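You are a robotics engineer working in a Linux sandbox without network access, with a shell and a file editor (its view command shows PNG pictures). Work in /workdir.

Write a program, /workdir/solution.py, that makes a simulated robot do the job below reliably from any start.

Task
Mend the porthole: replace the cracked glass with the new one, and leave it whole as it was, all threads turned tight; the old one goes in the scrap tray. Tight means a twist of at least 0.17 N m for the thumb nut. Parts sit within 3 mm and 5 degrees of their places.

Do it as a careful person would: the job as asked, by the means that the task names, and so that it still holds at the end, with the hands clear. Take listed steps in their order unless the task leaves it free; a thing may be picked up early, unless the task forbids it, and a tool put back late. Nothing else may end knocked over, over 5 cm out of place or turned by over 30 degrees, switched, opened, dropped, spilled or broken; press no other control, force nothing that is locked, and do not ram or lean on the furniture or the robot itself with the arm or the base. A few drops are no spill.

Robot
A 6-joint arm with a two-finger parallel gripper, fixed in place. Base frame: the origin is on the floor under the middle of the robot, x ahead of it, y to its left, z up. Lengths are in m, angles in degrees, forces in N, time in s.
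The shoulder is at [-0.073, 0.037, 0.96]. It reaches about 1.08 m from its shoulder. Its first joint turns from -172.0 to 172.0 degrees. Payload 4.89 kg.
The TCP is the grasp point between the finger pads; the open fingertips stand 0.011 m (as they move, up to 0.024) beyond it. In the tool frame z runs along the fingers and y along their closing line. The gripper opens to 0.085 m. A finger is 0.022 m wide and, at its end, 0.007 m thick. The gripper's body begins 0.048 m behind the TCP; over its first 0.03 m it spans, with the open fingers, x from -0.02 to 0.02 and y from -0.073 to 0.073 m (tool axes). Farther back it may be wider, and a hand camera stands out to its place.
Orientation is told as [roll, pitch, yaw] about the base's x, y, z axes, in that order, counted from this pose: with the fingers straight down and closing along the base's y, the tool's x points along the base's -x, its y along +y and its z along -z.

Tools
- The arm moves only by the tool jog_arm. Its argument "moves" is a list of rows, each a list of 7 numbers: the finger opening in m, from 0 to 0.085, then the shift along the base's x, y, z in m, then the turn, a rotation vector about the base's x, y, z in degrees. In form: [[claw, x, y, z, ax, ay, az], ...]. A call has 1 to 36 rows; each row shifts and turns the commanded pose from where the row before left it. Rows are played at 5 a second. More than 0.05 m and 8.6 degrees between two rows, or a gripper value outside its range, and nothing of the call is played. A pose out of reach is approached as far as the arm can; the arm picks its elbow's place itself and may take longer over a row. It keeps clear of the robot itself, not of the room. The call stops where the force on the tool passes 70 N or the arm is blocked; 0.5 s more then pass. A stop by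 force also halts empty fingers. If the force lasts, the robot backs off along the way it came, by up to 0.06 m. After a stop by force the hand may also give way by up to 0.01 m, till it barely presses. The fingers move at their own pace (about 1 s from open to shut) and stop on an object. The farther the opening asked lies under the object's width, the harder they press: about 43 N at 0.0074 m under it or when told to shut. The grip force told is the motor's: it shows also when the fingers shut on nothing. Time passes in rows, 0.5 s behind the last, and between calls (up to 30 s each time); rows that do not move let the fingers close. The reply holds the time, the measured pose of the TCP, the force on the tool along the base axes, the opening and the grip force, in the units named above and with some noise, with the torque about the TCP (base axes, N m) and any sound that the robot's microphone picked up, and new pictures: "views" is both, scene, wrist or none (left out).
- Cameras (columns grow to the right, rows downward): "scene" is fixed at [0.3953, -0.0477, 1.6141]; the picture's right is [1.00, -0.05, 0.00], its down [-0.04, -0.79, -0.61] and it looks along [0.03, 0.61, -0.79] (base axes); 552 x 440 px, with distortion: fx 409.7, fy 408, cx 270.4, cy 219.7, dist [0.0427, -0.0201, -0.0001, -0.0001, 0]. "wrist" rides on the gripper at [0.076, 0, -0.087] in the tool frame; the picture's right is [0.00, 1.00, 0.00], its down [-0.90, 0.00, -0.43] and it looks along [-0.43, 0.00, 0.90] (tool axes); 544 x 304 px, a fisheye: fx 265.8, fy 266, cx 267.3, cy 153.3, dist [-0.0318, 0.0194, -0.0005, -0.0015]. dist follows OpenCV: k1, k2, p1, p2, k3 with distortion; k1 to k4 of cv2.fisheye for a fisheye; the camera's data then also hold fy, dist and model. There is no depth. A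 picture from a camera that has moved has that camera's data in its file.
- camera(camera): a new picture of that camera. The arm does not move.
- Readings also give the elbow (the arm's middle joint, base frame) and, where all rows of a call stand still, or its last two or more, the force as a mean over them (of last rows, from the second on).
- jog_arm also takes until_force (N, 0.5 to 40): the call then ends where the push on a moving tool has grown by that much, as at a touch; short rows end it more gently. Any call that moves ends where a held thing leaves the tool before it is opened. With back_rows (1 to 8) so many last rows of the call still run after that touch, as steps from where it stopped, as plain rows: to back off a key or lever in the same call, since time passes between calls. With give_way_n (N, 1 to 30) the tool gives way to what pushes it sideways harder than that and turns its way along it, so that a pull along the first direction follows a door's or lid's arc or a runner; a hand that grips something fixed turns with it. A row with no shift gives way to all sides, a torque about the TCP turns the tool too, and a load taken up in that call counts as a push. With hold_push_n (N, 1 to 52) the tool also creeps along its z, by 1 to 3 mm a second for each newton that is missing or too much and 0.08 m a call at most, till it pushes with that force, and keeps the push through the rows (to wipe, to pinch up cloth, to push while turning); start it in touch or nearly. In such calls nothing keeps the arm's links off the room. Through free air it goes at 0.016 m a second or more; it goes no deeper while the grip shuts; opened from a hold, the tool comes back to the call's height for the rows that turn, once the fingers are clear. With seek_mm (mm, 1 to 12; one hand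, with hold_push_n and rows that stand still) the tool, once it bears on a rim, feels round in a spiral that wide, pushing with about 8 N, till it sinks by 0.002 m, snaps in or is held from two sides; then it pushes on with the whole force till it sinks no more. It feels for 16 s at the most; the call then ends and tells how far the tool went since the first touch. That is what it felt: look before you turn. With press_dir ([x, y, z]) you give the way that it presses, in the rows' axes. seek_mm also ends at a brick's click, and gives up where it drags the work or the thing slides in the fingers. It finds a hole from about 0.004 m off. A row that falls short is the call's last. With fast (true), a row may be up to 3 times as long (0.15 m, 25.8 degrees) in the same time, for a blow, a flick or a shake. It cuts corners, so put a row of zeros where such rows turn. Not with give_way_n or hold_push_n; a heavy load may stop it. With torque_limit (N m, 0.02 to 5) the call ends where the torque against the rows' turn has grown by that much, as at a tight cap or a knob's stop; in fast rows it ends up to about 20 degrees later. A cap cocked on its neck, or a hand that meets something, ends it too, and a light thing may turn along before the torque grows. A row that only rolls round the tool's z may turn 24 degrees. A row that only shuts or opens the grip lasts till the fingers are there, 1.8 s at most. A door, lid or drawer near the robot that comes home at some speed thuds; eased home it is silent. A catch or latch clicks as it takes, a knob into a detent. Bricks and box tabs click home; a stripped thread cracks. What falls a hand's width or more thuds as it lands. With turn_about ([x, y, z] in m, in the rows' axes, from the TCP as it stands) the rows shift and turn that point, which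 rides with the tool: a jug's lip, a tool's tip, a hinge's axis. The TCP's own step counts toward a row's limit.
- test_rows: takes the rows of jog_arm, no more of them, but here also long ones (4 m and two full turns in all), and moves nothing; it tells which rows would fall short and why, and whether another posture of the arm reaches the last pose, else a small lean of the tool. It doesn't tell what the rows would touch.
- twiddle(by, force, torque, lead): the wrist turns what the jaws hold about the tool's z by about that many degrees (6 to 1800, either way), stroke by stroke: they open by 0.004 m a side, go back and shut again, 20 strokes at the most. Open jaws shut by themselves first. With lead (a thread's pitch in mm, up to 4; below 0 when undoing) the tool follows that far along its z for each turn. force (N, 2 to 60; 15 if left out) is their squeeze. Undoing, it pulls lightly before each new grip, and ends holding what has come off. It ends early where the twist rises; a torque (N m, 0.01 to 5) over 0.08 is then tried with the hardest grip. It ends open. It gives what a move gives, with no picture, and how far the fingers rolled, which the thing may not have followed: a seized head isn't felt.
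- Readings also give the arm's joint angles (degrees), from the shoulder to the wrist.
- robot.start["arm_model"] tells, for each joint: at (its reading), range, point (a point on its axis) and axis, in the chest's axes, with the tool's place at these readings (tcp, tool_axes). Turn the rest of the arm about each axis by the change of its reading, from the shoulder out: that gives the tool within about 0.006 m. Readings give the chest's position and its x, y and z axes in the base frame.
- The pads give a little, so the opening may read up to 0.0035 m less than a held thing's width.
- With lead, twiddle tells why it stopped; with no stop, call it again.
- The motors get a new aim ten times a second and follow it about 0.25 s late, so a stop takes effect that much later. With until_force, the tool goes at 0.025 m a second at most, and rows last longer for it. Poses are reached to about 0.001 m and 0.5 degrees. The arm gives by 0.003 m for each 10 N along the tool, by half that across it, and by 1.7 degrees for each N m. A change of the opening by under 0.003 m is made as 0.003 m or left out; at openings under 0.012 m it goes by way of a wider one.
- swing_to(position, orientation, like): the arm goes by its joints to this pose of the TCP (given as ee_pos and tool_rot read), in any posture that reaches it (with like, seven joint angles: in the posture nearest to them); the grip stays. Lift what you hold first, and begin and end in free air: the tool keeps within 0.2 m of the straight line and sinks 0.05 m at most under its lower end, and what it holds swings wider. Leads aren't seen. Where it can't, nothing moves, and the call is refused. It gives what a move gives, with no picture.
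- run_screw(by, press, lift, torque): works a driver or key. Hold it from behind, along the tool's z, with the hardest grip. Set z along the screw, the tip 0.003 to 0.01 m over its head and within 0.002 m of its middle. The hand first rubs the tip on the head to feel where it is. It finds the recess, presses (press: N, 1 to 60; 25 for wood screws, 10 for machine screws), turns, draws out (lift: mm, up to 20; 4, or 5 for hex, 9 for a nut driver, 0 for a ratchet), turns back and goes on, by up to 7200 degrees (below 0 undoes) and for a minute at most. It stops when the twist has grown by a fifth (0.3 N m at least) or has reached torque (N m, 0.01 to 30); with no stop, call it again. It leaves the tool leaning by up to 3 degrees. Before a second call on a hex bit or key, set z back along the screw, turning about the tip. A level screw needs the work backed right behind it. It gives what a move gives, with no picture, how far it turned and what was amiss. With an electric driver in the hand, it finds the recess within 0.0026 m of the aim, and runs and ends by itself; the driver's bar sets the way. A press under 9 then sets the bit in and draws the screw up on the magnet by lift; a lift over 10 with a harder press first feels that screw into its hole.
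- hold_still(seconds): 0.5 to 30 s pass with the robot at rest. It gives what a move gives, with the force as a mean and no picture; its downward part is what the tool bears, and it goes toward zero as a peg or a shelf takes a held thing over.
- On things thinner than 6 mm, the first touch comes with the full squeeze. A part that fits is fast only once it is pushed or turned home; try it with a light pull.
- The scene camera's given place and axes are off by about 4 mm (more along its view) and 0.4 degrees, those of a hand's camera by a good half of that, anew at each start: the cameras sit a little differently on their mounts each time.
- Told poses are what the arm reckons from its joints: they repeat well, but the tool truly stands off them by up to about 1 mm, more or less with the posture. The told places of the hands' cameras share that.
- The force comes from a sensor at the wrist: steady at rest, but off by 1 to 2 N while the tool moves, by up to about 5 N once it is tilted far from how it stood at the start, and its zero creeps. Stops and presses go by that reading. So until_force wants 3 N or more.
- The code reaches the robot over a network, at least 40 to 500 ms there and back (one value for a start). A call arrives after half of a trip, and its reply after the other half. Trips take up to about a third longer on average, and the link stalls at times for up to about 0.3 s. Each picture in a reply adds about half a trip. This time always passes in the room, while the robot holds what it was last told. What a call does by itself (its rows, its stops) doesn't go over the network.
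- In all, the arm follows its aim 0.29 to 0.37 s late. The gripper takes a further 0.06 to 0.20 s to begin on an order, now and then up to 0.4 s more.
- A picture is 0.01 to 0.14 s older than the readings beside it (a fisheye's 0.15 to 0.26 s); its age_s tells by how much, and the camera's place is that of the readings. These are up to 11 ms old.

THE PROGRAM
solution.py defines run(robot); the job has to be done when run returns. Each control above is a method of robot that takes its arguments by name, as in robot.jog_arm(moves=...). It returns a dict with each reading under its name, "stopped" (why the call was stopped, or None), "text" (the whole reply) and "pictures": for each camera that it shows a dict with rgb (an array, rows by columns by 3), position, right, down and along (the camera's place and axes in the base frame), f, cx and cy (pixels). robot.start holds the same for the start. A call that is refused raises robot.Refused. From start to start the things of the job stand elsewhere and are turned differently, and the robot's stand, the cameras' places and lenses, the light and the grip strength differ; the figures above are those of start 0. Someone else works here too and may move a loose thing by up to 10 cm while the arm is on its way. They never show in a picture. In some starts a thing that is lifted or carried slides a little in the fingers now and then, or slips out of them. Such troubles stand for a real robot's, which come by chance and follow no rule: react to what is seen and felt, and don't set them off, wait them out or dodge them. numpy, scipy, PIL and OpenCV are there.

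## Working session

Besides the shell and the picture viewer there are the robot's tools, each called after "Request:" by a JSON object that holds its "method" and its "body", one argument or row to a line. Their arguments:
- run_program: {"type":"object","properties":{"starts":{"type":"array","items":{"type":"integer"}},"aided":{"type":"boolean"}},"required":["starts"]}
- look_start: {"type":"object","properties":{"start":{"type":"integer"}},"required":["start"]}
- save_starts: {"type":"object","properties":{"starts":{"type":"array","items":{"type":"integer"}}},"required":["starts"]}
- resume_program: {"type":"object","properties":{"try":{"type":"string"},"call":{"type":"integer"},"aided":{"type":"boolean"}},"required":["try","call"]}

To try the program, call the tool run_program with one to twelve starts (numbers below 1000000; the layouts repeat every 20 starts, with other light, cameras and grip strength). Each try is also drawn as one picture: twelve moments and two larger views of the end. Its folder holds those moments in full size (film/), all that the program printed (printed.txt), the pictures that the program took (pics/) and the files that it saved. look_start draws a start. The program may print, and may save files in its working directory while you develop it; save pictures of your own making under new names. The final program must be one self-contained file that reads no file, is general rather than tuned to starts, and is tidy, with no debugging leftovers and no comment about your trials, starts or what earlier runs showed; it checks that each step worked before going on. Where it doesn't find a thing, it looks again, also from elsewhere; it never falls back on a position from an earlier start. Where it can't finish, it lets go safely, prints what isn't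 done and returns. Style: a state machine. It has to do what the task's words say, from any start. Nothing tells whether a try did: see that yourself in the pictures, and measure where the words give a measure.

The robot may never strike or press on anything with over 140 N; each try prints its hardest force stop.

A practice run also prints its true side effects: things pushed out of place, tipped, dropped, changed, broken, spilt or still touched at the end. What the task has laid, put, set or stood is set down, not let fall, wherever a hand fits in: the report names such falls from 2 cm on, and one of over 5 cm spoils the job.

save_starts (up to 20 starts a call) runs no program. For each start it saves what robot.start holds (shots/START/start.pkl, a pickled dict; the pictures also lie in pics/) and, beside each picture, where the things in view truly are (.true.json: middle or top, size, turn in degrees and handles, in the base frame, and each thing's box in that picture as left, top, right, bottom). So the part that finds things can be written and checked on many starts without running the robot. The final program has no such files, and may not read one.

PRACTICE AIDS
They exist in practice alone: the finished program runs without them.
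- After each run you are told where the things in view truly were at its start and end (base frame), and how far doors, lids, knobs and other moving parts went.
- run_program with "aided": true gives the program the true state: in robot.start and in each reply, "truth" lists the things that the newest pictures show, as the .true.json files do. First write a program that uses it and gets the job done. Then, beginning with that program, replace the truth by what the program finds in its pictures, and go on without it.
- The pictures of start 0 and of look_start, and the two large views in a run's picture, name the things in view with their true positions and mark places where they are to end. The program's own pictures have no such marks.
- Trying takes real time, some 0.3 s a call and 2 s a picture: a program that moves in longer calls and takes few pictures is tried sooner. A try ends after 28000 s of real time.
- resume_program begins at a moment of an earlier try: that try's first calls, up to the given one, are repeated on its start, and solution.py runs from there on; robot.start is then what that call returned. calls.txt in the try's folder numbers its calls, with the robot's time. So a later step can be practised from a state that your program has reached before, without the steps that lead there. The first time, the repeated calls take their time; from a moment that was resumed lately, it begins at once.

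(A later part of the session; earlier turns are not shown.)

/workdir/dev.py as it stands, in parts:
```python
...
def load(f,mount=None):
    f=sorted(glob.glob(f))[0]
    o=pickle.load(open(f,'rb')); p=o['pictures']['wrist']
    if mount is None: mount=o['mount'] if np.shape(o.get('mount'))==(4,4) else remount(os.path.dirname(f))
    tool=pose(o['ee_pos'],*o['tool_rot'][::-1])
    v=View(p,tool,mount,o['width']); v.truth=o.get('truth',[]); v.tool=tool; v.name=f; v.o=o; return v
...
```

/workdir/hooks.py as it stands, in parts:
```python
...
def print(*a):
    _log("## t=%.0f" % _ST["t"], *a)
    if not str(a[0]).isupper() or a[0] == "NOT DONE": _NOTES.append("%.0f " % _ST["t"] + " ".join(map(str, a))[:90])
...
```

```bash
cd /workdir; for s in 168 181 222 223 224 230 239; do echo -n "$s: "; awk '/STATE fit_new_glass/{f=1} f&&/^LOWER/{printf "%s %s; ", $2, $NF}' runs/015_start$s/log.txt; echo; done; awk '/STATE fit_nuts/{n++} n==2' runs/015_start222/log.txt | cut -c1-190 | sed 's/stopped in row/st/' | grep -v pic; python3 - <<'E'
import pickle,glob,numpy as np
for s in (168,222,223,239):
    print(s)
    last=None
    for f in sorted(glob.glob('/workdir/runs/015_start%d/*.pkl'%s))[-16:]:
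        o=pickle.load(open(f,'rb')); T=o['truth']
        fr=[t for t in T if t['name']=='porthole frame']
        if not fr: continue
        c=np.array(fr[0]['centre'])
        ns=[t for t in T if t['name']=='thumb nut' and np.linalg.norm(np.array(t['centre'])-c)<0.07]
        ns.sort(key=lambda t:(np.degrees(np.arctan2(*(np.array(t['centre'])-c)[1::-1]))+60)%360)
        l=str([(int(t['yaw']),t['centre'][2]) for t in ns])+str([(t['name'][-6:],t['centre'][2],t['tilt']) for t in T if t['name'] in('glass','porthole gasket','porthole bezel','porthole guard')])
        if l!=last: print(' ',o['time'],l)
        last=l
E
```

```text
168: new 0.9; bezel 0.5; guard 0.8; first 0.7; second 1.6; third 0.6; 
181: new 0.7; bezel 0.6; guard 0.8; first -0.5; second 0.7; second 0.2; third -0.9; 
222: new 0.3; bezel 0.5; guard 0.9; first 0.8; second 0.9; third 0.7; 
223: new 0.9; bezel 0.6; guard 1.0; first 0.2; second 0.9; third 1.0; 
224: new 0.6; bezel 0.4; guard 0.6; first 1.1; second 0.6; third 0.5; 
230: new 0.4; bezel 0.6; guard 0.6; first 2.9; first 1.1; first 1.0; first 0.7; first 0.5; first 0.5; first 0.1; first -0.3; first 0.1; second 1.7; third 0.8; 
239: new 1.0; bezel 0.7; guard 0.8; first -0.2; second 0.8; third 1.1; 
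== STATE fit_nuts t=693 call 210
  c211 t=695.3 n=7  [0.516, 0.583, 0.8398] [0.0, 0.0, -9.7] F [0.4, -0.1, -0.7] Tz 0.01 w 0.0853 0.1 q7 51.2 
  c212 t=699.7 n=17  [0.516, 0.5829, 0.84] [-0.1, 0.1, 90.5] F [0.3, -0.2, -0.5] Tz 0.01 w 0.0853 0.0 q7 -48.9 
CANDIDATES second nut r=0.04 [516.1 582.5 740.2 y5.0 t0.0] 0.76 [516.1 582.5 740.4 y-3.2 t0.0] 0.71 [516.2 582.5 740.3 y-137.1 t0.0] 0.69
LOCATE second nut [516.1 582.5 740.2 y0.0 t0.0] err [-0.9, -0.5, 0.2] tilt 0
CHOOSE [516.1 582.5 771.2 y15.0 t0.0]
  c214 t=704.9 n=13  [0.516, 0.5828, 0.7994] [-0.2, 0.0, 14.9] F [-0.3, -0.1, -1.0] Tz 0.01 w 0.0369 0.2 q7 26.6 
  c215 t=707.8 n=10 until_force=6 [0.5159, 0.5829, 0.7716] [-0.1, 0.0, 15.0] F [-0.6, -0.2, -0.7] Tz 0.02 w 0.0369 0.1 q7 26.6 
  c216 t=710.1 n=1  [0.5159, 0.5829, 0.7717] [-0.1, 0.0, 15.0] F [-0.6, -0.1, -0.9] Tz 0.02 w 0.0247 42.8 q7 26.6 
  c217 t=711.8 n=4 until_force=9 [0.5157, 0.5827, 0.7825] [-0.1, 0.0, 15.0] F [0.5, 0.2, -2.0] Tz 0.0 w 0.0247 42.6 q7 26.6 
  c218 t=719.8 n=29 until_force=7.000000258916548 [0.5408, 0.5057, 0.8474] [-0.1, 0.2, -168.7] F [0.0, -0.1, -2.1] Tz 0.0 w 0.0247 42.9 q7 -156.0 
  c219 t=721.1 n=2  [0.5406, 0.5058, 0.8473] [-0.1, 0.2, -168.8] F [0.1, -0.4, -1.8] Tz 0.01 w 0.0247 43.0 q7 -155.9 
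SIGHT_GRIP second nut felt [0.1 0.0 -31.4 y-15.0 t0.1] near [0.2 0.0 -31.3 y-15.0 t0.2] 0.45 far [1.7 -1.2 -31.3 y-10.8 t2.4] 0.38 felt-err [0.6, -0.2, -0.1] tilt 0
SPOT frame r=0.01 [572.4 470.8 740.0 y12.2 t0.0] 0.70 err [-0.6, -0.2, 0.5] tilt 0
  c220 t=722.6 n=1  [0.5407, 0.5058, 0.8474] [-0.1, 0.2, -168.8] F [-0.1, -0.2, -1.8] Tz 0.0 w 0.0247 44.2 q7 -155.9 
  c221 t=725.1 n=11 until_force=4 [0.5408, 0.5055, 0.8382] [-0.1, 0.2, -168.8] F [-0.1, -0.3, -0.7] Tz 0.01 w 0.0247 42.5 q7 -155.9 st 8: the force on the tool changed by
LOWER second nut 0.9
  c222 t=728.8 n=14 torque_limit=0.2 [0.5408, 0.5056, 0.8372] [-0.1, 0.0, -130.5] F [1.0, 0.1, -0.9] Tz 0.02 w 0.0247 42.7 q7 165.9 
  c223 t=730.3 n=3 until_force=5 [0.5408, 0.5056, 0.8372] [-0.1, 0.0, -130.4] F [0.1, -0.4, -1.3] Tz -0.02 w 0.0247 42.6 q7 165.8 st 3: the force on the tool changed by
  c224 t=734.5 n=15  [0.5409, 0.5055, 0.8376] [0.0, 0.1, -158.7] F [0.1, -0.5, -0.9] Tz 0.0 w 0.0335 0.1 q7 -165.9 
  c225 t=739.1 n=16 torque_limit=0.3 [0.5401, 0.5049, 0.8361] [0.2, 0.0, -130.8] F [-0.8, 0.6, 1.5] Tz 0.04 w 0.0247 36.6 q7 166.3 
  c226 t=743.2 n=15  [0.5407, 0.5054, 0.8351] [0.3, 0.0, -158.4] F [-0.2, -0.5, -1.5] Tz 0.01 w 0.0328 0.2 q7 -166.2 
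  c227 t=747.9 n=16 torque_limit=0.3 [0.5405, 0.5056, 0.8346] [0.2, 0.0, -130.3] F [0.2, -0.3, -0.9] Tz 0.03 w 0.0247 35.0 q7 165.8 
  c228 t=752.2 n=15  [0.5406, 0.5056, 0.8345] [0.3, 0.0, -158.4] F [-0.2, 0.3, -0.9] Tz 0.0 w 0.0328 0.0 q7 -166.1 
  c229 t=756.7 n=16 torque_limit=0.3 [0.5405, 0.5055, 0.8334] [0.2, 0.0, -130.7] F [-0.2, 0.0, -0.7] Tz 0.01 w 0.0247 35.2 q7 166.1 
  c230 t=760.8 n=15  [0.5406, 0.5055, 0.8333] [0.3, -0.1, -158.3] F [0.5, -0.6, -0.9] Tz 0.01 w 0.0328 0.0 q7 -166.3 
  c231 t=765.3 n=16 torque_limit=0.3 [0.5406, 0.5054, 0.8325] [0.2, 0.0, -130.3] F [-0.1, 0.0, -0.7] Tz 0.02 w 0.0247 42.6 q7 165.8 
  c232 t=769.4 n=15  [0.5406, 0.5054, 0.8324] [0.3, -0.1, -158.3] F [0.0, -0.3, -1.0] Tz 0.02 w 0.0335 0.0 q7 -166.3 
  c233 t=774.1 n=16 torque_limit=0.3 [0.5408, 0.5057, 0.8315] [0.2, -0.1, -130.4] F [0.0, 0.0, -1.2] Tz 0.04 w 0.0247 35.3 q7 165.8 
  c234 t=775.4 n=1  [0.5408, 0.5057, 0.8315] [0.2, -0.1, -130.4] F [-0.2, -0.1, -1.0] Tz 0.02 w 0.0328 0.1 q7 165.9 
  c235 t=776.5 n=1  [0.5405, 0.5051, 0.8558] [0.3, 0.0, -130.4] F [-0.4, 0.7, -1.6] Tz -0.01 w 0.0328 0.0 q7 165.9 
  c236 t=781.8 n=22  [0.5724, 0.4703, 0.8603] [0.4, 0.0, 12.4] F [-0.1, -0.1, -0.4] Tz 0.0 w 0.0853 0.1 q7 18.9 
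SPOT frame r=0.01 [571.9 471.0 740.0 y12.6 t0.0] 0.75 err [-0.1, -0.0, 0.5] tilt 0
168
  707.0 [][('glass', 0.776, 0), ('gasket', 0.783, 0), (' bezel', 0.792, 0), (' guard', 0.806, 0)]
  735.6 [(106, 0.823)][('glass', 0.776, 0), ('gasket', 0.783, 0), (' bezel', 0.792, 0), (' guard', 0.806, 0)]
  797.4 [(-73, 0.808)][('glass', 0.776, 0), ('gasket', 0.783, 0), (' bezel', 0.792, 0), (' guard', 0.806, 0)]
  826.0 [(-73, 0.808), (111, 0.822)][('glass', 0.776, 0), ('gasket', 0.783, 0), (' bezel', 0.792, 0), (' guard', 0.806, 0)]
  887.8 [(-73, 0.808), (-68, 0.808)][('glass', 0.776, 0), ('gasket', 0.783, 0), (' bezel', 0.792, 0), (' guard', 0.806, 0)]
  915.7 [(-73, 0.808), (-68, 0.808), (117, 0.823)][('glass', 0.776, 0), ('gasket', 0.783, 0), (' bezel', 0.792, 0), (' guard', 0.806, 0)]
  976.9 [(-73, 0.808), (-68, 0.808), (-62, 0.808)][('glass', 0.776, 0), ('gasket', 0.783, 0), (' bezel', 0.792, 0), (' guard', 0.806, 0)]
  1112.6 [(0, 0.807), (-87, 0.808), (-111, 0.808)][('glass', 0.776, 0), ('gasket', 0.784, 0), (' bezel', 0.792, 0), (' guard', 0.806, 0)]
  1444.5 [(-54, 0.807), (-74, 0.808), (-154, 0.808)][('glass', 0.776, 0), ('gasket', 0.784, 0), (' bezel', 0.792, 1), (' guard', 0.806, 1)]
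  1565.7 [(-55, 0.807), (-132, 0.808), (-154, 0.808)][('glass', 0.776, 0), ('gasket', 0.784, 0), (' bezel', 0.792, 0), (' guard', 0.806, 0)]
222
  605.8 [][('glass', 0.776, 0), ('gasket', 0.783, 0), (' bezel', 0.792, 0), (' guard', 0.806, 0)]
  632.4 [(125, 0.822)][('glass', 0.776, 0), ('gasket', 0.783, 0), (' bezel', 0.792, 0), (' guard', 0.806, 0)]
  692.6 [(-57, 0.808)][('glass', 0.776, 0), ('gasket', 0.783, 0), (' bezel', 0.792, 0), (' guard', 0.806, 0)]
  721.1 [(-57, 0.808), (136, 0.823)][('glass', 0.776, 0), ('gasket', 0.783, 0), (' bezel', 0.792, 0), (' guard', 0.806, 0)]
  781.8 [(-57, 0.808), (-44, 0.808)][('glass', 0.776, 0), ('gasket', 0.783, 0), (' bezel', 0.792, 0), (' guard', 0.806, 0)]
  809.0 [(-57, 0.808), (-44, 0.808), (119, 0.823)][('glass', 0.776, 0), ('gasket', 0.783, 0), (' bezel', 0.792, 0), (' guard', 0.806, 0)]
  869.7 [(-57, 0.808), (-45, 0.808), (-62, 0.808)][('glass', 0.776, 0), ('gasket', 0.783, 0), (' bezel', 0.792, 0), (' guard', 0.806, 0)]
  989.5 [(24, 0.807), (-45, 0.808), (-102, 0.808)][('glass', 0.776, 0), ('gasket', 0.784, 0), (' bezel', 0.792, 0), (' guard', 0.806, 0)]
  1092.9 [(-27, 0.807), (-93, 0.808), (-104, 0.808)][('glass', 0.776, 0), ('gasket', 0.784, 0), (' bezel', 0.792, 0), (' guard', 0.806, 0)]
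  1141.8 [(-28, 0.807), (-94, 0.808), (-104, 0.808)][('glass', 0.776, 0), ('gasket', 0.784, 0), (' bezel', 0.792, 0), (' guard', 0.806, 0)]
223
  632.0 [(135, 0.823)][('glass', 0.776, 0), ('gasket', 0.784, 0), (' bezel', 0.792, 0), (' guard', 0.807, 0)]
  688.8 [(-41, 0.808)][('glass', 0.776, 0), ('gasket', 0.783, 0), (' bezel', 0.792, 0), (' guard', 0.806, 0)]
  716.3 [(-41, 0.808), (140, 0.823)][('glass', 0.776, 0), ('gasket', 0.783, 0), (' bezel', 0.792, 0), (' guard', 0.806, 0)]
  774.9 [(-41, 0.808), (-36, 0.808)][('glass', 0.776, 0), ('gasket', 0.783, 0), (' bezel', 0.792, 0), (' guard', 0.806, 0)]
  827.4 [(-41, 0.808), (-36, 0.808), (136, 0.823)][('glass', 0.776, 0), ('gasket', 0.783, 0), (' bezel', 0.792, 0), (' guard', 0.806, 0)]
  884.4 [(-41, 0.808), (-36, 0.808), (-42, 0.808)][('glass', 0.776, 0), ('gasket', 0.783, 0), (' bezel', 0.792, 0), (' guard', 0.806, 0)]
  1020.8 [(43, 0.807), (-60, 0.808), (152, 0.807)][('glass', 0.776, 0), ('gasket', 0.783, 0), (' bezel', 0.792, 0), (' guard', 0.806, 0)]
  1428.8 [(22, 0.807), (163, 0.807), (118, 0.807)][('glass', 0.776, 0), ('gasket', 0.783, 0), (' bezel', 0.792, 0), (' guard', 0.806, 0)]
  1674.9 [(21, 0.807), (118, 0.807), (104, 0.807)][('glass', 0.776, 0), ('gasket', 0.783, 0), (' bezel', 0.792, 0), (' guard', 0.806, 0)]
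239
  737.0 [(-65, 0.808)][('glass', 0.776, 0), ('gasket', 0.784, 0), (' bezel', 0.792, 0), (' guard', 0.807, 0)]
  761.7 [(-65, 0.808), (137, 0.823)][('glass', 0.776, 0), ('gasket', 0.784, 0), (' bezel', 0.792, 0), (' guard', 0.807, 0)]
  819.7 [(-65, 0.808), (-45, 0.808)][('glass', 0.776, 0), ('gasket', 0.783, 0), (' bezel', 0.792, 0), (' guard', 0.806, 0)]
  867.7 [(-65, 0.808), (-45, 0.808), (126, 0.823)][('glass', 0.776, 0), ('gasket', 0.783, 0), (' bezel', 0.792, 0), (' guard', 0.806, 0)]
  926.2 [(-65, 0.808), (-46, 0.808), (-48, 0.808)][('glass', 0.776, 0), ('gasket', 0.783, 0), (' bezel', 0.792, 0), (' guard', 0.806, 0)]
  1035.7 [(6, 0.807), (-52, 0.808), (-70, 0.808)][('glass', 0.776, 0), ('gasket', 0.784, 0), (' bezel', 0.792, 0), (' guard', 0.806, 0)]
  1298.5 [(-58, 0.807), (-96, 0.808), (-112, 0.808)][('glass', 0.776, 0), ('gasket', 0.784, 0), (' bezel', 0.792, 0), (' guard', 0.806, 0)]
  1372.9 [(-60, 0.807), (-98, 0.808), (-111, 0.808)][('glass', 0.776, 0), ('gasket', 0.784, 0), (' bezel', 0.792, 0), (' guard', 0.806, 0)]
```

```bash
cd /workdir; grep -v '^  c' runs/015_start234/log.txt | cut -c1-175 | sed -n '12,75p' | grep -v 'pic\|SPOT\|SURVEY'; grep -B3 -A1 'left the tool' runs/015_start234/log.txt | cut -c1-190; echo; grep -B14 -A14 'did not close' runs/015_start230/log.txt | grep -v pic | cut -c1-175; grep -h JUMP runs/015*/log.txt | head -20
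```

```text
CANDIDATES new glass r=0.42 [558.6 171.1 755.7 y-37.1 t48.5] 0.66 [622.1 235.4 756.8 y42.8 t47.3] 0.52 [564.5 208.3 753.2 y77.9 t35.2] 0.48
CANDIDATES new glass r=0.04 [548.3 196.3 763.4 y-42.1 t48.1] 0.33 [572.3 196.6 762.5 y-63.3 t50.0] 0.32 [573.6 197.3 761.5 y82.5 t48.0] 0.31
CANDIDATES new glass r=0.04 [628.4 212.6 748.8 y171.4 t27.6] 0.19 [631.9 208.1 757.9 y180.0 t52.4] 0.00 [631.1 207.7 757.3 y-48.0 t52.4] 0.00
CANDIDATES new glass r=0.04 [557.5 172.4 760.8 y-7.8 t49.6] 0.41 [557.9 172.4 760.9 y-30.9 t49.6] 0.40 [557.4 174.5 758.5 y75.4 t48.4] 0.24
CANDIDATES new glass r=0.04 [584.0 190.5 761.9 y-122.4 t27.5] 0.22 [584.9 190.7 763.2 y118.3 t30.3] 0.19 [586.1 174.5 759.4 y-38.6 t53.3] 0.00
CANDIDATES new glass r=0.04 [673.6 191.5 762.3 y-65.8 t31.1] 0.24 [669.7 193.2 766.9 y-172.6 t32.6] 0.21 [634.8 175.9 759.6 y-59.3 t51.1] 0.00
CANDIDATES new glass r=0.04 [638.0 196.9 762.5 y-113.0 t47.8] 0.30 [678.3 198.1 760.1 y-76.9 t49.1] 0.30 [684.8 175.7 747.6 y66.3 t25.1] 0.26
## t=82 find new glass: the new glass is not to be found
== STATE recover t=82 call 21
== STATE find_new_glass t=88 call 24
CANDIDATES new glass r=0.42 [677.8 423.0 749.9 y159.1 t0.0] 0.90 [677.8 423.0 749.8 y13.3 t0.0] 0.89 [668.2 850.7 760.2 y150.7 t39.6] 0.59
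CANDIDATES new glass r=0.04 [678.1 423.7 750.3 y107.6 t0.0] 0.96 [678.1 423.7 750.4 y-108.9 t0.0] 0.96 [678.1 423.7 750.3 y-15.8 t0.0] 0.96
LOCATE new glass [678.1 423.7 750.3 y0.0 t0.0] err [0.1, -0.3, 0.3] tilt 0
== STATE find_tray t=107 call 29
== STATE remove_nuts t=107 call 29
CHOOSE [505.7 567.3 771.0 y79.4 t0.0]
## t=180 remove nuts: the held part slipped out of the fingers
== STATE recover t=182 call 53
== STATE remove_nuts t=190 call 56
CANDIDATES first nut r=0.04 [636.8 574.7 792.8 y-115.5 t81.5] 0.64 [643.9 592.4 798.3 y83.9 t94.5] 0.51 [633.7 574.8 800.1 y84.7 t81.3] 0.43
LOCATE first nut [636.8 574.7 792.8 y38.0 t81.5] err [-27.7, -13.1, 12.8] tilt 90
## t=196 remove nuts: the hand finds no room for the first nut
== STATE recover t=196 call 58
== STATE remove_nuts t=203 call 61
  c48 t=175.2 n=3 until_force=5 [0.6727, 0.5678, 0.8415] [0.2, 0.2, -160.6] F [-0.6, 0.1, -0.8] Tz 0.01 w 0.0248 40.7 q7 -165.7 
  c49 t=176.5 n=3 until_force=9 [0.6728, 0.568, 0.8487] [0.2, 0.2, -160.6] F [-0.5, 0.7, -0.7] Tz -0.01 w 0.0244 39.6 q7 -165.7 
CHOOSE [505.7 567.3 771.0 y79.4 t0.0]
  c51 t=179.5 n=21 until_force=7.000000042688682 [0.6253, 0.5686, 0.8546] [0.1, 0.5, 165.2] F [-0.7, -0.2, 0.3] Tz -0.01 w 0.0156 0.1 q7 -129.5 stopped in row 7: the held thing left the tool
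## t=180 remove nuts: the held part slipped out of the fingers

CANDIDATES cracked glass r=0.04 [571.8 670.5 744.1 y79.3 t0.0] 0.84 [571.7 670.5 744.3 y-18.7 t0.0] 0.83 [571.7 670.5 744.3 y81.1 t0.0] 0.82
LOCATE cracked glass [571.8 670.5 744.1 y0.0 t0.0] err [-0.2, -0.5, 0.1] tilt 0
== STATE fit_new_glass t=530 call 178
  c179 t=534.0 n=13  [0.542, 0.3393, 0.8511] [0.0, -0.3, -23.6] F [-2.4, 0.9, -0.3] Tz -0.01 w 0.0851 0.1 q7 45.8 
  c180 t=538.3 n=17  [0.5425, 0.34, 0.8508] [-0.2, -0.1, 76.1] F [-1.2, 0.5, 0.2] Tz 0.01 w 0.0851 0.0 q7 -54.0 
CANDIDATES new glass r=0.04 [542.3 339.9 750.2 y-135.7 t17.7] 0.90 [542.4 340.0 750.1 y89.0 t17.7] 0.90 [541.7 339.8 751.0 y115.9 t17.5] 0.86
LOCATE new glass [542.3 339.9 750.2 y89.9 t17.7] err [-0.7, -0.6, 0.8] tilt 18
CHOOSE [542.3 348.7 777.8 y-0.1 t17.7]
  c182 t=543.6 n=15  [0.5424, 0.3576, 0.8043] [-17.6, 0.4, -0.2] F [-1.1, -1.0, 0.1] Tz 0.03 w 0.0663 0.0 q7 31.1 
  c183 t=546.4 n=10 until_force=6 [0.5426, 0.3484, 0.7773] [-17.5, 0.3, -0.2] F [-0.8, 0.0, -0.3] Tz 0.03 w 0.0663 0.0 q7 30.3 
  c184 t=547.8 n=1  [0.5425, 0.3485, 0.7773] [-17.7, -0.3, -0.2] F [-1.9, -0.3, 0.0] Tz 0.07 w 0.0432 0.1 q7 30.6 
## t=548 fit new glass: the fingers did not close on the new glass
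== STATE recover t=548 call 184
  c185 t=548.9 n=1  [0.5425, 0.3484, 0.7773] [-17.7, -0.3, -0.2] F [-2.0, -0.1, 0.7] Tz 0.08 w 0.0551 0.0 q7 30.6 
  c186 t=550.3 n=3  [0.5423, 0.3591, 0.8108] [-17.7, -0.4, -0.2] F [-0.9, -0.6, -0.5] Tz 0.01 w 0.0551 0.2 q7 31.5 
  c187 t=553.1 n=10  [0.7073, 0.4606, 0.8599] [-0.1, 0.2, -6.7] F [-1.5, -0.5, -0.5] Tz -0.02 w 0.0851 0.1 q7 32.4 
JUMP glass [0.543 0.343 0.757] [0.531, 0.421, 0.748]
SPOT frame r=0.01 [707.2 460.9 740.0 y-6.6 t0.0] 0.76 err [-0.8, -0.1, 0.5] tilt 0
== STATE fit_new_glass t=553 call 187
  c188 t=556.1 n=10  [0.5422, 0.3401, 0.8508] [-0.1, -0.1, -25.2] F [-1.8, -0.1, -0.9] Tz 0.0 w 0.0851 0.0 q7 47.3 
  c189 t=560.4 n=17  [0.5426, 0.34, 0.8501] [0.1, -0.1, 74.5] F [-0.9, -0.8, -0.6] Tz 0.0 w 0.0851 0.0 q7 -52.6 
CANDIDATES new glass r=0.04 [536.1 318.5 743.4 y-89.5 t13.1] 0.23 [535.8 318.3 746.7 y23.4 t20.2] 0.23 [536.1 318.5 744.3 y39.3 t16.0] 0.22
  c190 t=563.9 n=8  [0.5422, 0.3397, 0.9403] [-0.2, 0.0, 112.2] F [-1.3, 0.0, -0.2] Tz -0.01 w 0.0851 0.0 q7 -90.2 
JUMP glass [0.65  0.243 0.758] [0.722, 0.416, 0.823]
JUMP glass [0.722 0.416 0.823] [0.722, 0.416, 0.776]
JUMP glass [0.69  0.198 0.758] [0.531, 0.366, 0.787]
JUMP glass [0.531 0.366 0.787] [0.531, 0.367, 0.776]
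JUMP glass [0.557 0.308 0.755] [0.572, 0.471, 0.824]
JUMP glass [0.572 0.471 0.824] [0.573, 0.471, 0.776]
JUMP glass [0.513 0.438 0.756] [0.708, 0.563, 0.798]
JUMP glass [0.708 0.563 0.798] [0.709, 0.563, 0.776]
JUMP glass [0.551 0.432 0.754] [0.677, 0.577, 0.824]
JUMP glass [0.677 0.577 0.824] [0.678, 0.577, 0.776]
JUMP glass [0.543 0.343 0.757] [0.531, 0.421, 0.748]
JUMP glass [0.531 0.421 0.748] [0.708, 0.46, 0.813]
JUMP glass [0.708 0.46  0.813] [0.708, 0.461, 0.776]
JUMP glass [0.507 0.294 0.756] [0.511, 0.457, 0.825]
JUMP glass [0.511 0.457 0.825] [0.512, 0.457, 0.776]
```

```bash
cd /workdir; ls; ls runs | tail -30; wc -l src/*.py; cat build.sh; cat src/f_job.py
```

```text
base.py
build.sh
cols.py
dev.py
dump.py
e1.py
e2.py
e3.py
e4.py
e5.py
e6.py
e7.py
e8.py
hooks.py
inhand.py
pics
probe.py
prog.py
runs
shots
show.py
solution.py
src
start0
t1.py
t2.py
t3.py
t4.py
t5.py
t6.py
t7.py
t8.py
t9.py
v
x_exp.py
x_find.py
006_start0
007_start0
007_start1
007_start2
008_start110
008_start131
008_start137
008_start152
008_start168
008_start181
008_start22
008_start43
008_start65
008_start87
009_start152
010_start0
011_start0
012_start200
012_start202
013_start223
014_start223
015_start168
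015_start181
015_start222
015_start223
015_start224
015_start230
015_start234
015_start239
016_start222
  395 src/a_vision.py
  200 src/b_things.py
  154 src/c_arm.py
  295 src/d_find.py
  227 src/e_hand.py
  300 src/f_job.py
 1571 total
cd /workdir; cat src/*.py > prog.py; cat prog.py hooks.py $1 > solution.py; python3 -c "import ast;ast.parse(open('solution.py').read())"; python3 -m pyflakes prog.py 2>/dev/null; wc -l prog.py


# ---------------------------------------------------------------------------------------------
# Turning the nuts
# ---------------------------------------------------------------------------------------------
THREAD = 6.0        # turns that a nut makes from its seat to the end of the stud's thread
PITCH = 0.001
LOOSE_GRIP = 0.033  # opening at which the fingers swing round a nut without touching it


class Spanner:
    """Turns nuts on their studs in strokes of the wrist, and counts the turns."""

    def __init__(self, arm, bench):
        self.arm, self.bench = arm, bench
        self.turns_out = {nut: 0.0 for nut in bench.nuts}

    def hand_at(self, nut):
        """The hand's pose for turning a nut, at the present yaw."""
        place = apply(self.bench.frame.where @ nut.seat, nut.grip) + self.turns_out[nut] * PITCH * UP
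        return pose(place, yaw_of(self.arm.aim))

    def go_to(self, nut, wrist):
        """Brings the open fingers round a nut, with the wrist at that angle."""
        arm = self.arm
        arm.opening = LOOSE_GRIP
        arm.move(*self.bench.travel(raised(self.hand_at(nut), 0.024)))
        arm.roll_wrist(wrist)
        if arm.feel(self.hand_at(nut), 6, 0.003):
            raise Mishap("the fingers met something on their way to the %s" % nut.name)

    def swing_back(self, wrist):
        self.arm.opening = LOOSE_GRIP
        self.arm.play(self.arm.still() + self.arm.roll_rows(self.arm.wrist - wrist))

    def stroke(self, nut, angle, step=ROLL_STEP, **guards):
        """Grips a nut and turns it by an angle (below 0 tightens). Tells whether torque ended that."""
        arm, wrist = self.arm, self.arm.wrist
        rows = []
        if arm.opening != nut.squeeze:
            rows = arm.rows([self.hand_at(nut)], 0.004)
            arm.opening = nut.squeeze
            rows += arm.still()
        stopped = arm.play(rows + arm.roll_rows(angle, step, PITCH * angle / 360), **guards)
        if abs(arm.width - nut.width) > 0.003:
            nut.fitted = False
            raise Mishap("the %s is not on its stud" % nut.name)
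        self.turns_out[nut] = float(np.clip(self.turns_out[nut] + (wrist - arm.wrist) / 360, 0, THREAD))
        return stopped

    def comes_off(self):
        """Tries the gripped nut with a light pull."""
        return not self.arm.feel(raised(self.arm.aim, 0.004), 5)

    def let_go(self):
        self.arm.set_fingers(LOOSE_GRIP)
        self.arm.move(raised(self.arm.aim, 0.024))

    def undo(self, nut):
        """Turns a nut till it comes off; it is then in the fingers."""
        self.go_to(nut, WRIST_LIMIT)
        for _ in range(12):
            self.stroke(nut, self.arm.wrist + WRIST_LIMIT)
            if self.turns_out[nut] > THREAD - 0.8 and self.comes_off():
                self.turns_out[nut] = THREAD
                return
            self.swing_back(WRIST_LIMIT)
        raise Mishap("the %s does not come off" % nut.name)

    def catches(self, nut):
        """Gives a nut on the end of its stud the first strokes. Tells whether it then holds."""
        self.stroke(nut, self.arm.wrist - WRIST_LIMIT, torque_limit=0.2)
        return not self.comes_off()

    def run_down(self, nut):
        """Turns a nut down to half a turn short of its seat."""
        for _ in range(12):
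            if self.turns_out[nut] < 0.55:
                return
            self.swing_back(-WRIST_LIMIT)
            angle = min(2 * WRIST_LIMIT, 360 * (self.turns_out[nut] - 0.45))
            self.stroke(nut, -angle, torque_limit=0.3)
        raise Mishap("the %s is stuck on its thread" % nut.name)

    def tighten(self, nut, torque):
        arm = self.arm
        self.go_to(nut, -WRIST_LIMIT)
        arm.set_fingers(nut.squeeze)
        out = []
        for _ in range(130):
            if arm.wrist > WRIST_LIMIT - 5:
                self.swing_back(-WRIST_LIMIT)
                out.append("|")
            self.stroke(nut, -4.5)
            out.append("%d" % (100 * arm.reading["wrist_torque"][2]))
            if arm.reading["wrist_torque"][2] > torque:
                break
        print("TIGHTEN", nut.name, torque, " ".join(out))
        self.let_go()


# ---------------------------------------------------------------------------------------------
# The job, as a state machine. Each state looks, does one step, checks it and names the next
# state. After a mishap the hand is freed, and the same state starts again from what it then sees.
# ---------------------------------------------------------------------------------------------
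MISHAP_LIMIT = 8
STEP_LIMIT = 150


class Job:
    def __init__(self, robot):
        self.arm = Arm(robot)
        self.bench = Bench(self.arm)
        self.handler = Handler(self.arm, self.bench)
        self.spanner = Spanner(self.arm, self.bench)
        self.to_remove = list(self.bench.nuts)
        self.interrupted = None

    def run(self, state):
        mishaps = 0
        for _ in range(STEP_LIMIT):
            if state is None or mishaps > MISHAP_LIMIT:
                break
            try:
                state = state()
            except (Mishap, self.arm.robot.Refused) as mishap:
                print("%s: %s" % (state.__name__.replace("_", " "), mishap))
                mishaps += 1
                if isinstance(mishap, Dropped):
                    self.handler.release()
                if state != self.recover:
                    self.interrupted, state = state, self.recover
        if state is not None:
            print("NOT DONE")
        self.free_hand()
        self.arm.opening = WIDE
        self.arm.move(raised(self.arm.aim, max(0.0, TABLE + 0.2 - self.arm.aim[2, 3])))

    def free_hand(self):
        """Ends with the fingers empty and drawn back; a part in them is set down first."""
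        handler = self.handler
        if handler.held is not None:
            try:
                handler.lift()
                handler.park()
                return
            except Dropped:
                pass
            except Mishap:
                if handler.held is not None:
                    handler.lower(self.arm.aim, 0.1)
        handler.release()

    def put_aside(self, part):
        """One step towards having a part lie flat beside the frame. Tells whether it does."""
        self.bench.look_at(part)
        if self.bench.lies_aside(part):
            return True
        if isinstance(part, Nut) and part.fitted:
            self.spanner.undo(part)
            self.handler.held, self.handler.grip, part.fitted = part, pose(-np.array(part.grip)), False
            self.handler.lift()
        else:
            self.handler.take(part)
        self.handler.park()
        return False

    def fit(self, part, tolerance):
        """Takes a part that has just been looked at, and sets it on its seat."""
        self.handler.take(part)
        if self.handler.insert(part.seat, tolerance, yaw_of(self.bench.frame.where)) < -0.003:
            raise Mishap("the %s finds nothing to rest on" % part.name)
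        self.handler.release()
        self.bench.confirm_seat(part)

    # -- States ----------------------------------------------------------------------------------
    def recover(self):
        self.free_hand()
        if self.bench.surveys:
            self.bench.check(self.bench.frame)
        return self.interrupted

    def find_porthole(self):
        self.bench.discover()
        self.bench.calibrate()
        return self.find_new_glass

    def find_new_glass(self):
        self.bench.locate(self.bench.new_glass)
        return self.find_tray

    def find_tray(self):
        if self.bench.tray.where is None:
            self.bench.survey()
        if self.bench.tray.where is None:
            raise Mishap("the scrap tray is not to be found")
        return self.remove_nuts

    def remove_nuts(self):
        if self.put_aside(self.to_remove[0]):
            self.to_remove.pop(0)
        return self.remove_nuts if self.to_remove else self.remove_guard

    def remove_guard(self):
        if self.bench.guard.fitted:
            self.bench.survey()
        return self.remove_bezel if self.put_aside(self.bench.guard) else self.remove_guard

    def remove_bezel(self):
        if not self.put_aside(self.bench.bezel):
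            return self.remove_bezel
        self.bench.gasket.fitted = False
        if not self.bench.gasket_clings():
            return self.remove_gasket
        self.bench.gasket.where = None
        return self.scrap_old_glass

    def remove_gasket(self):
        return self.scrap_old_glass if self.put_aside(self.bench.gasket) else self.remove_gasket

    def scrap_old_glass(self):
        bench, handler = self.bench, self.handler
        glass, tray = bench.old_glass, bench.tray
        bench.check(tray)
        bench.look_at(glass)
        inside = np.linalg.inv(tray.where) @ glass.where
        if np.all(np.abs(inside[:3, 3]) < (0.04, 0.045, 0.012)):
            glass.holder, glass.seat, glass.fitted = tray, inside, True
            return self.fit_new_glass
        handler.take(glass)
        middle = tray.where[:3, 3] + tray.floor * UP
        options = [(50 * inward + abs(pitch) / 8,
                    handler.resting(middle - polar(inward, yaw), yaw, pitch))
                   for yaw in yaw_of(tray.where) + np.arange(0, 360, 90)
                   for inward in (0, 0.012, 0.022) for pitch in (0, -8, -15)]
        handler.set_down(handler.choose(options, glass))
        return self.scrap_old_glass

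    def fit_new_glass(self):
        self.bench.look_at(self.bench.new_glass)
        self.fit(self.bench.new_glass, 0.0022)
        return self.fit_bezel if self.bench.gasket.where is None else self.fit_gasket

    def fit_gasket(self):
        self.bench.look_at(self.bench.gasket)
        self.fit(self.bench.gasket, 0.0025)
        return self.fit_bezel

    def fit_bezel(self):
        bench = self.bench
        if not self.put_aside(bench.bezel):
            return self.fit_bezel
        if not bench.gasket.fitted and not bench.gasket_clings():
            return self.fit_gasket
        self.fit(bench.bezel, 0.003)
        bench.gasket.fitted = True
        return self.fit_guard

    def fit_guard(self):
        self.bench.look_at(self.bench.guard)
        self.fit(self.bench.guard, 0.003)
        return self.fit_nuts

    def fit_nuts(self):
        arm, bench, handler, spanner = self.arm, self.bench, self.handler, self.spanner
        nut = next((nut for nut in bench.nuts if spanner.turns_out[nut] > 0.7 or not nut.fitted), None)
        if nut is None:
            return self.tighten_nuts
        bench.look_at(nut)
        if nut.fitted:
            spanner.go_to(nut, -WRIST_LIMIT)
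        elif tilt_of(nut.where) > 1:
            handler.take(nut)
            handler.park()
            return self.fit_nuts
        else:
            handler.take(nut)
            start = raised(nut.seat, THREAD * PITCH)
            handler.insert(start, 0.0018, arm.heading(apply(bench.frame.where, start[:3, 3])) + 155)
            spanner.turns_out[nut] = THREAD
        if spanner.turns_out[nut] > THREAD - 0.5 and not spanner.catches(nut):
            handler.held, handler.grip, nut.fitted = nut, pose(-np.array(nut.grip)), False
            raise Mishap("the thread of the %s did not catch" % nut.name)
        handler.held, nut.fitted = None, True
        spanner.run_down(nut)
        spanner.let_go()
        bench.check(bench.frame)
        return self.fit_nuts

    def tighten_nuts(self):
        for torque in (0.13, 0.4, 0.4):
            for nut in self.bench.nuts:
                self.spanner.tighten(nut, torque)
            self.bench.check(self.bench.frame)
        return None


def run(robot):
    job = Job(robot)
    job.run(job.find_porthole)
```

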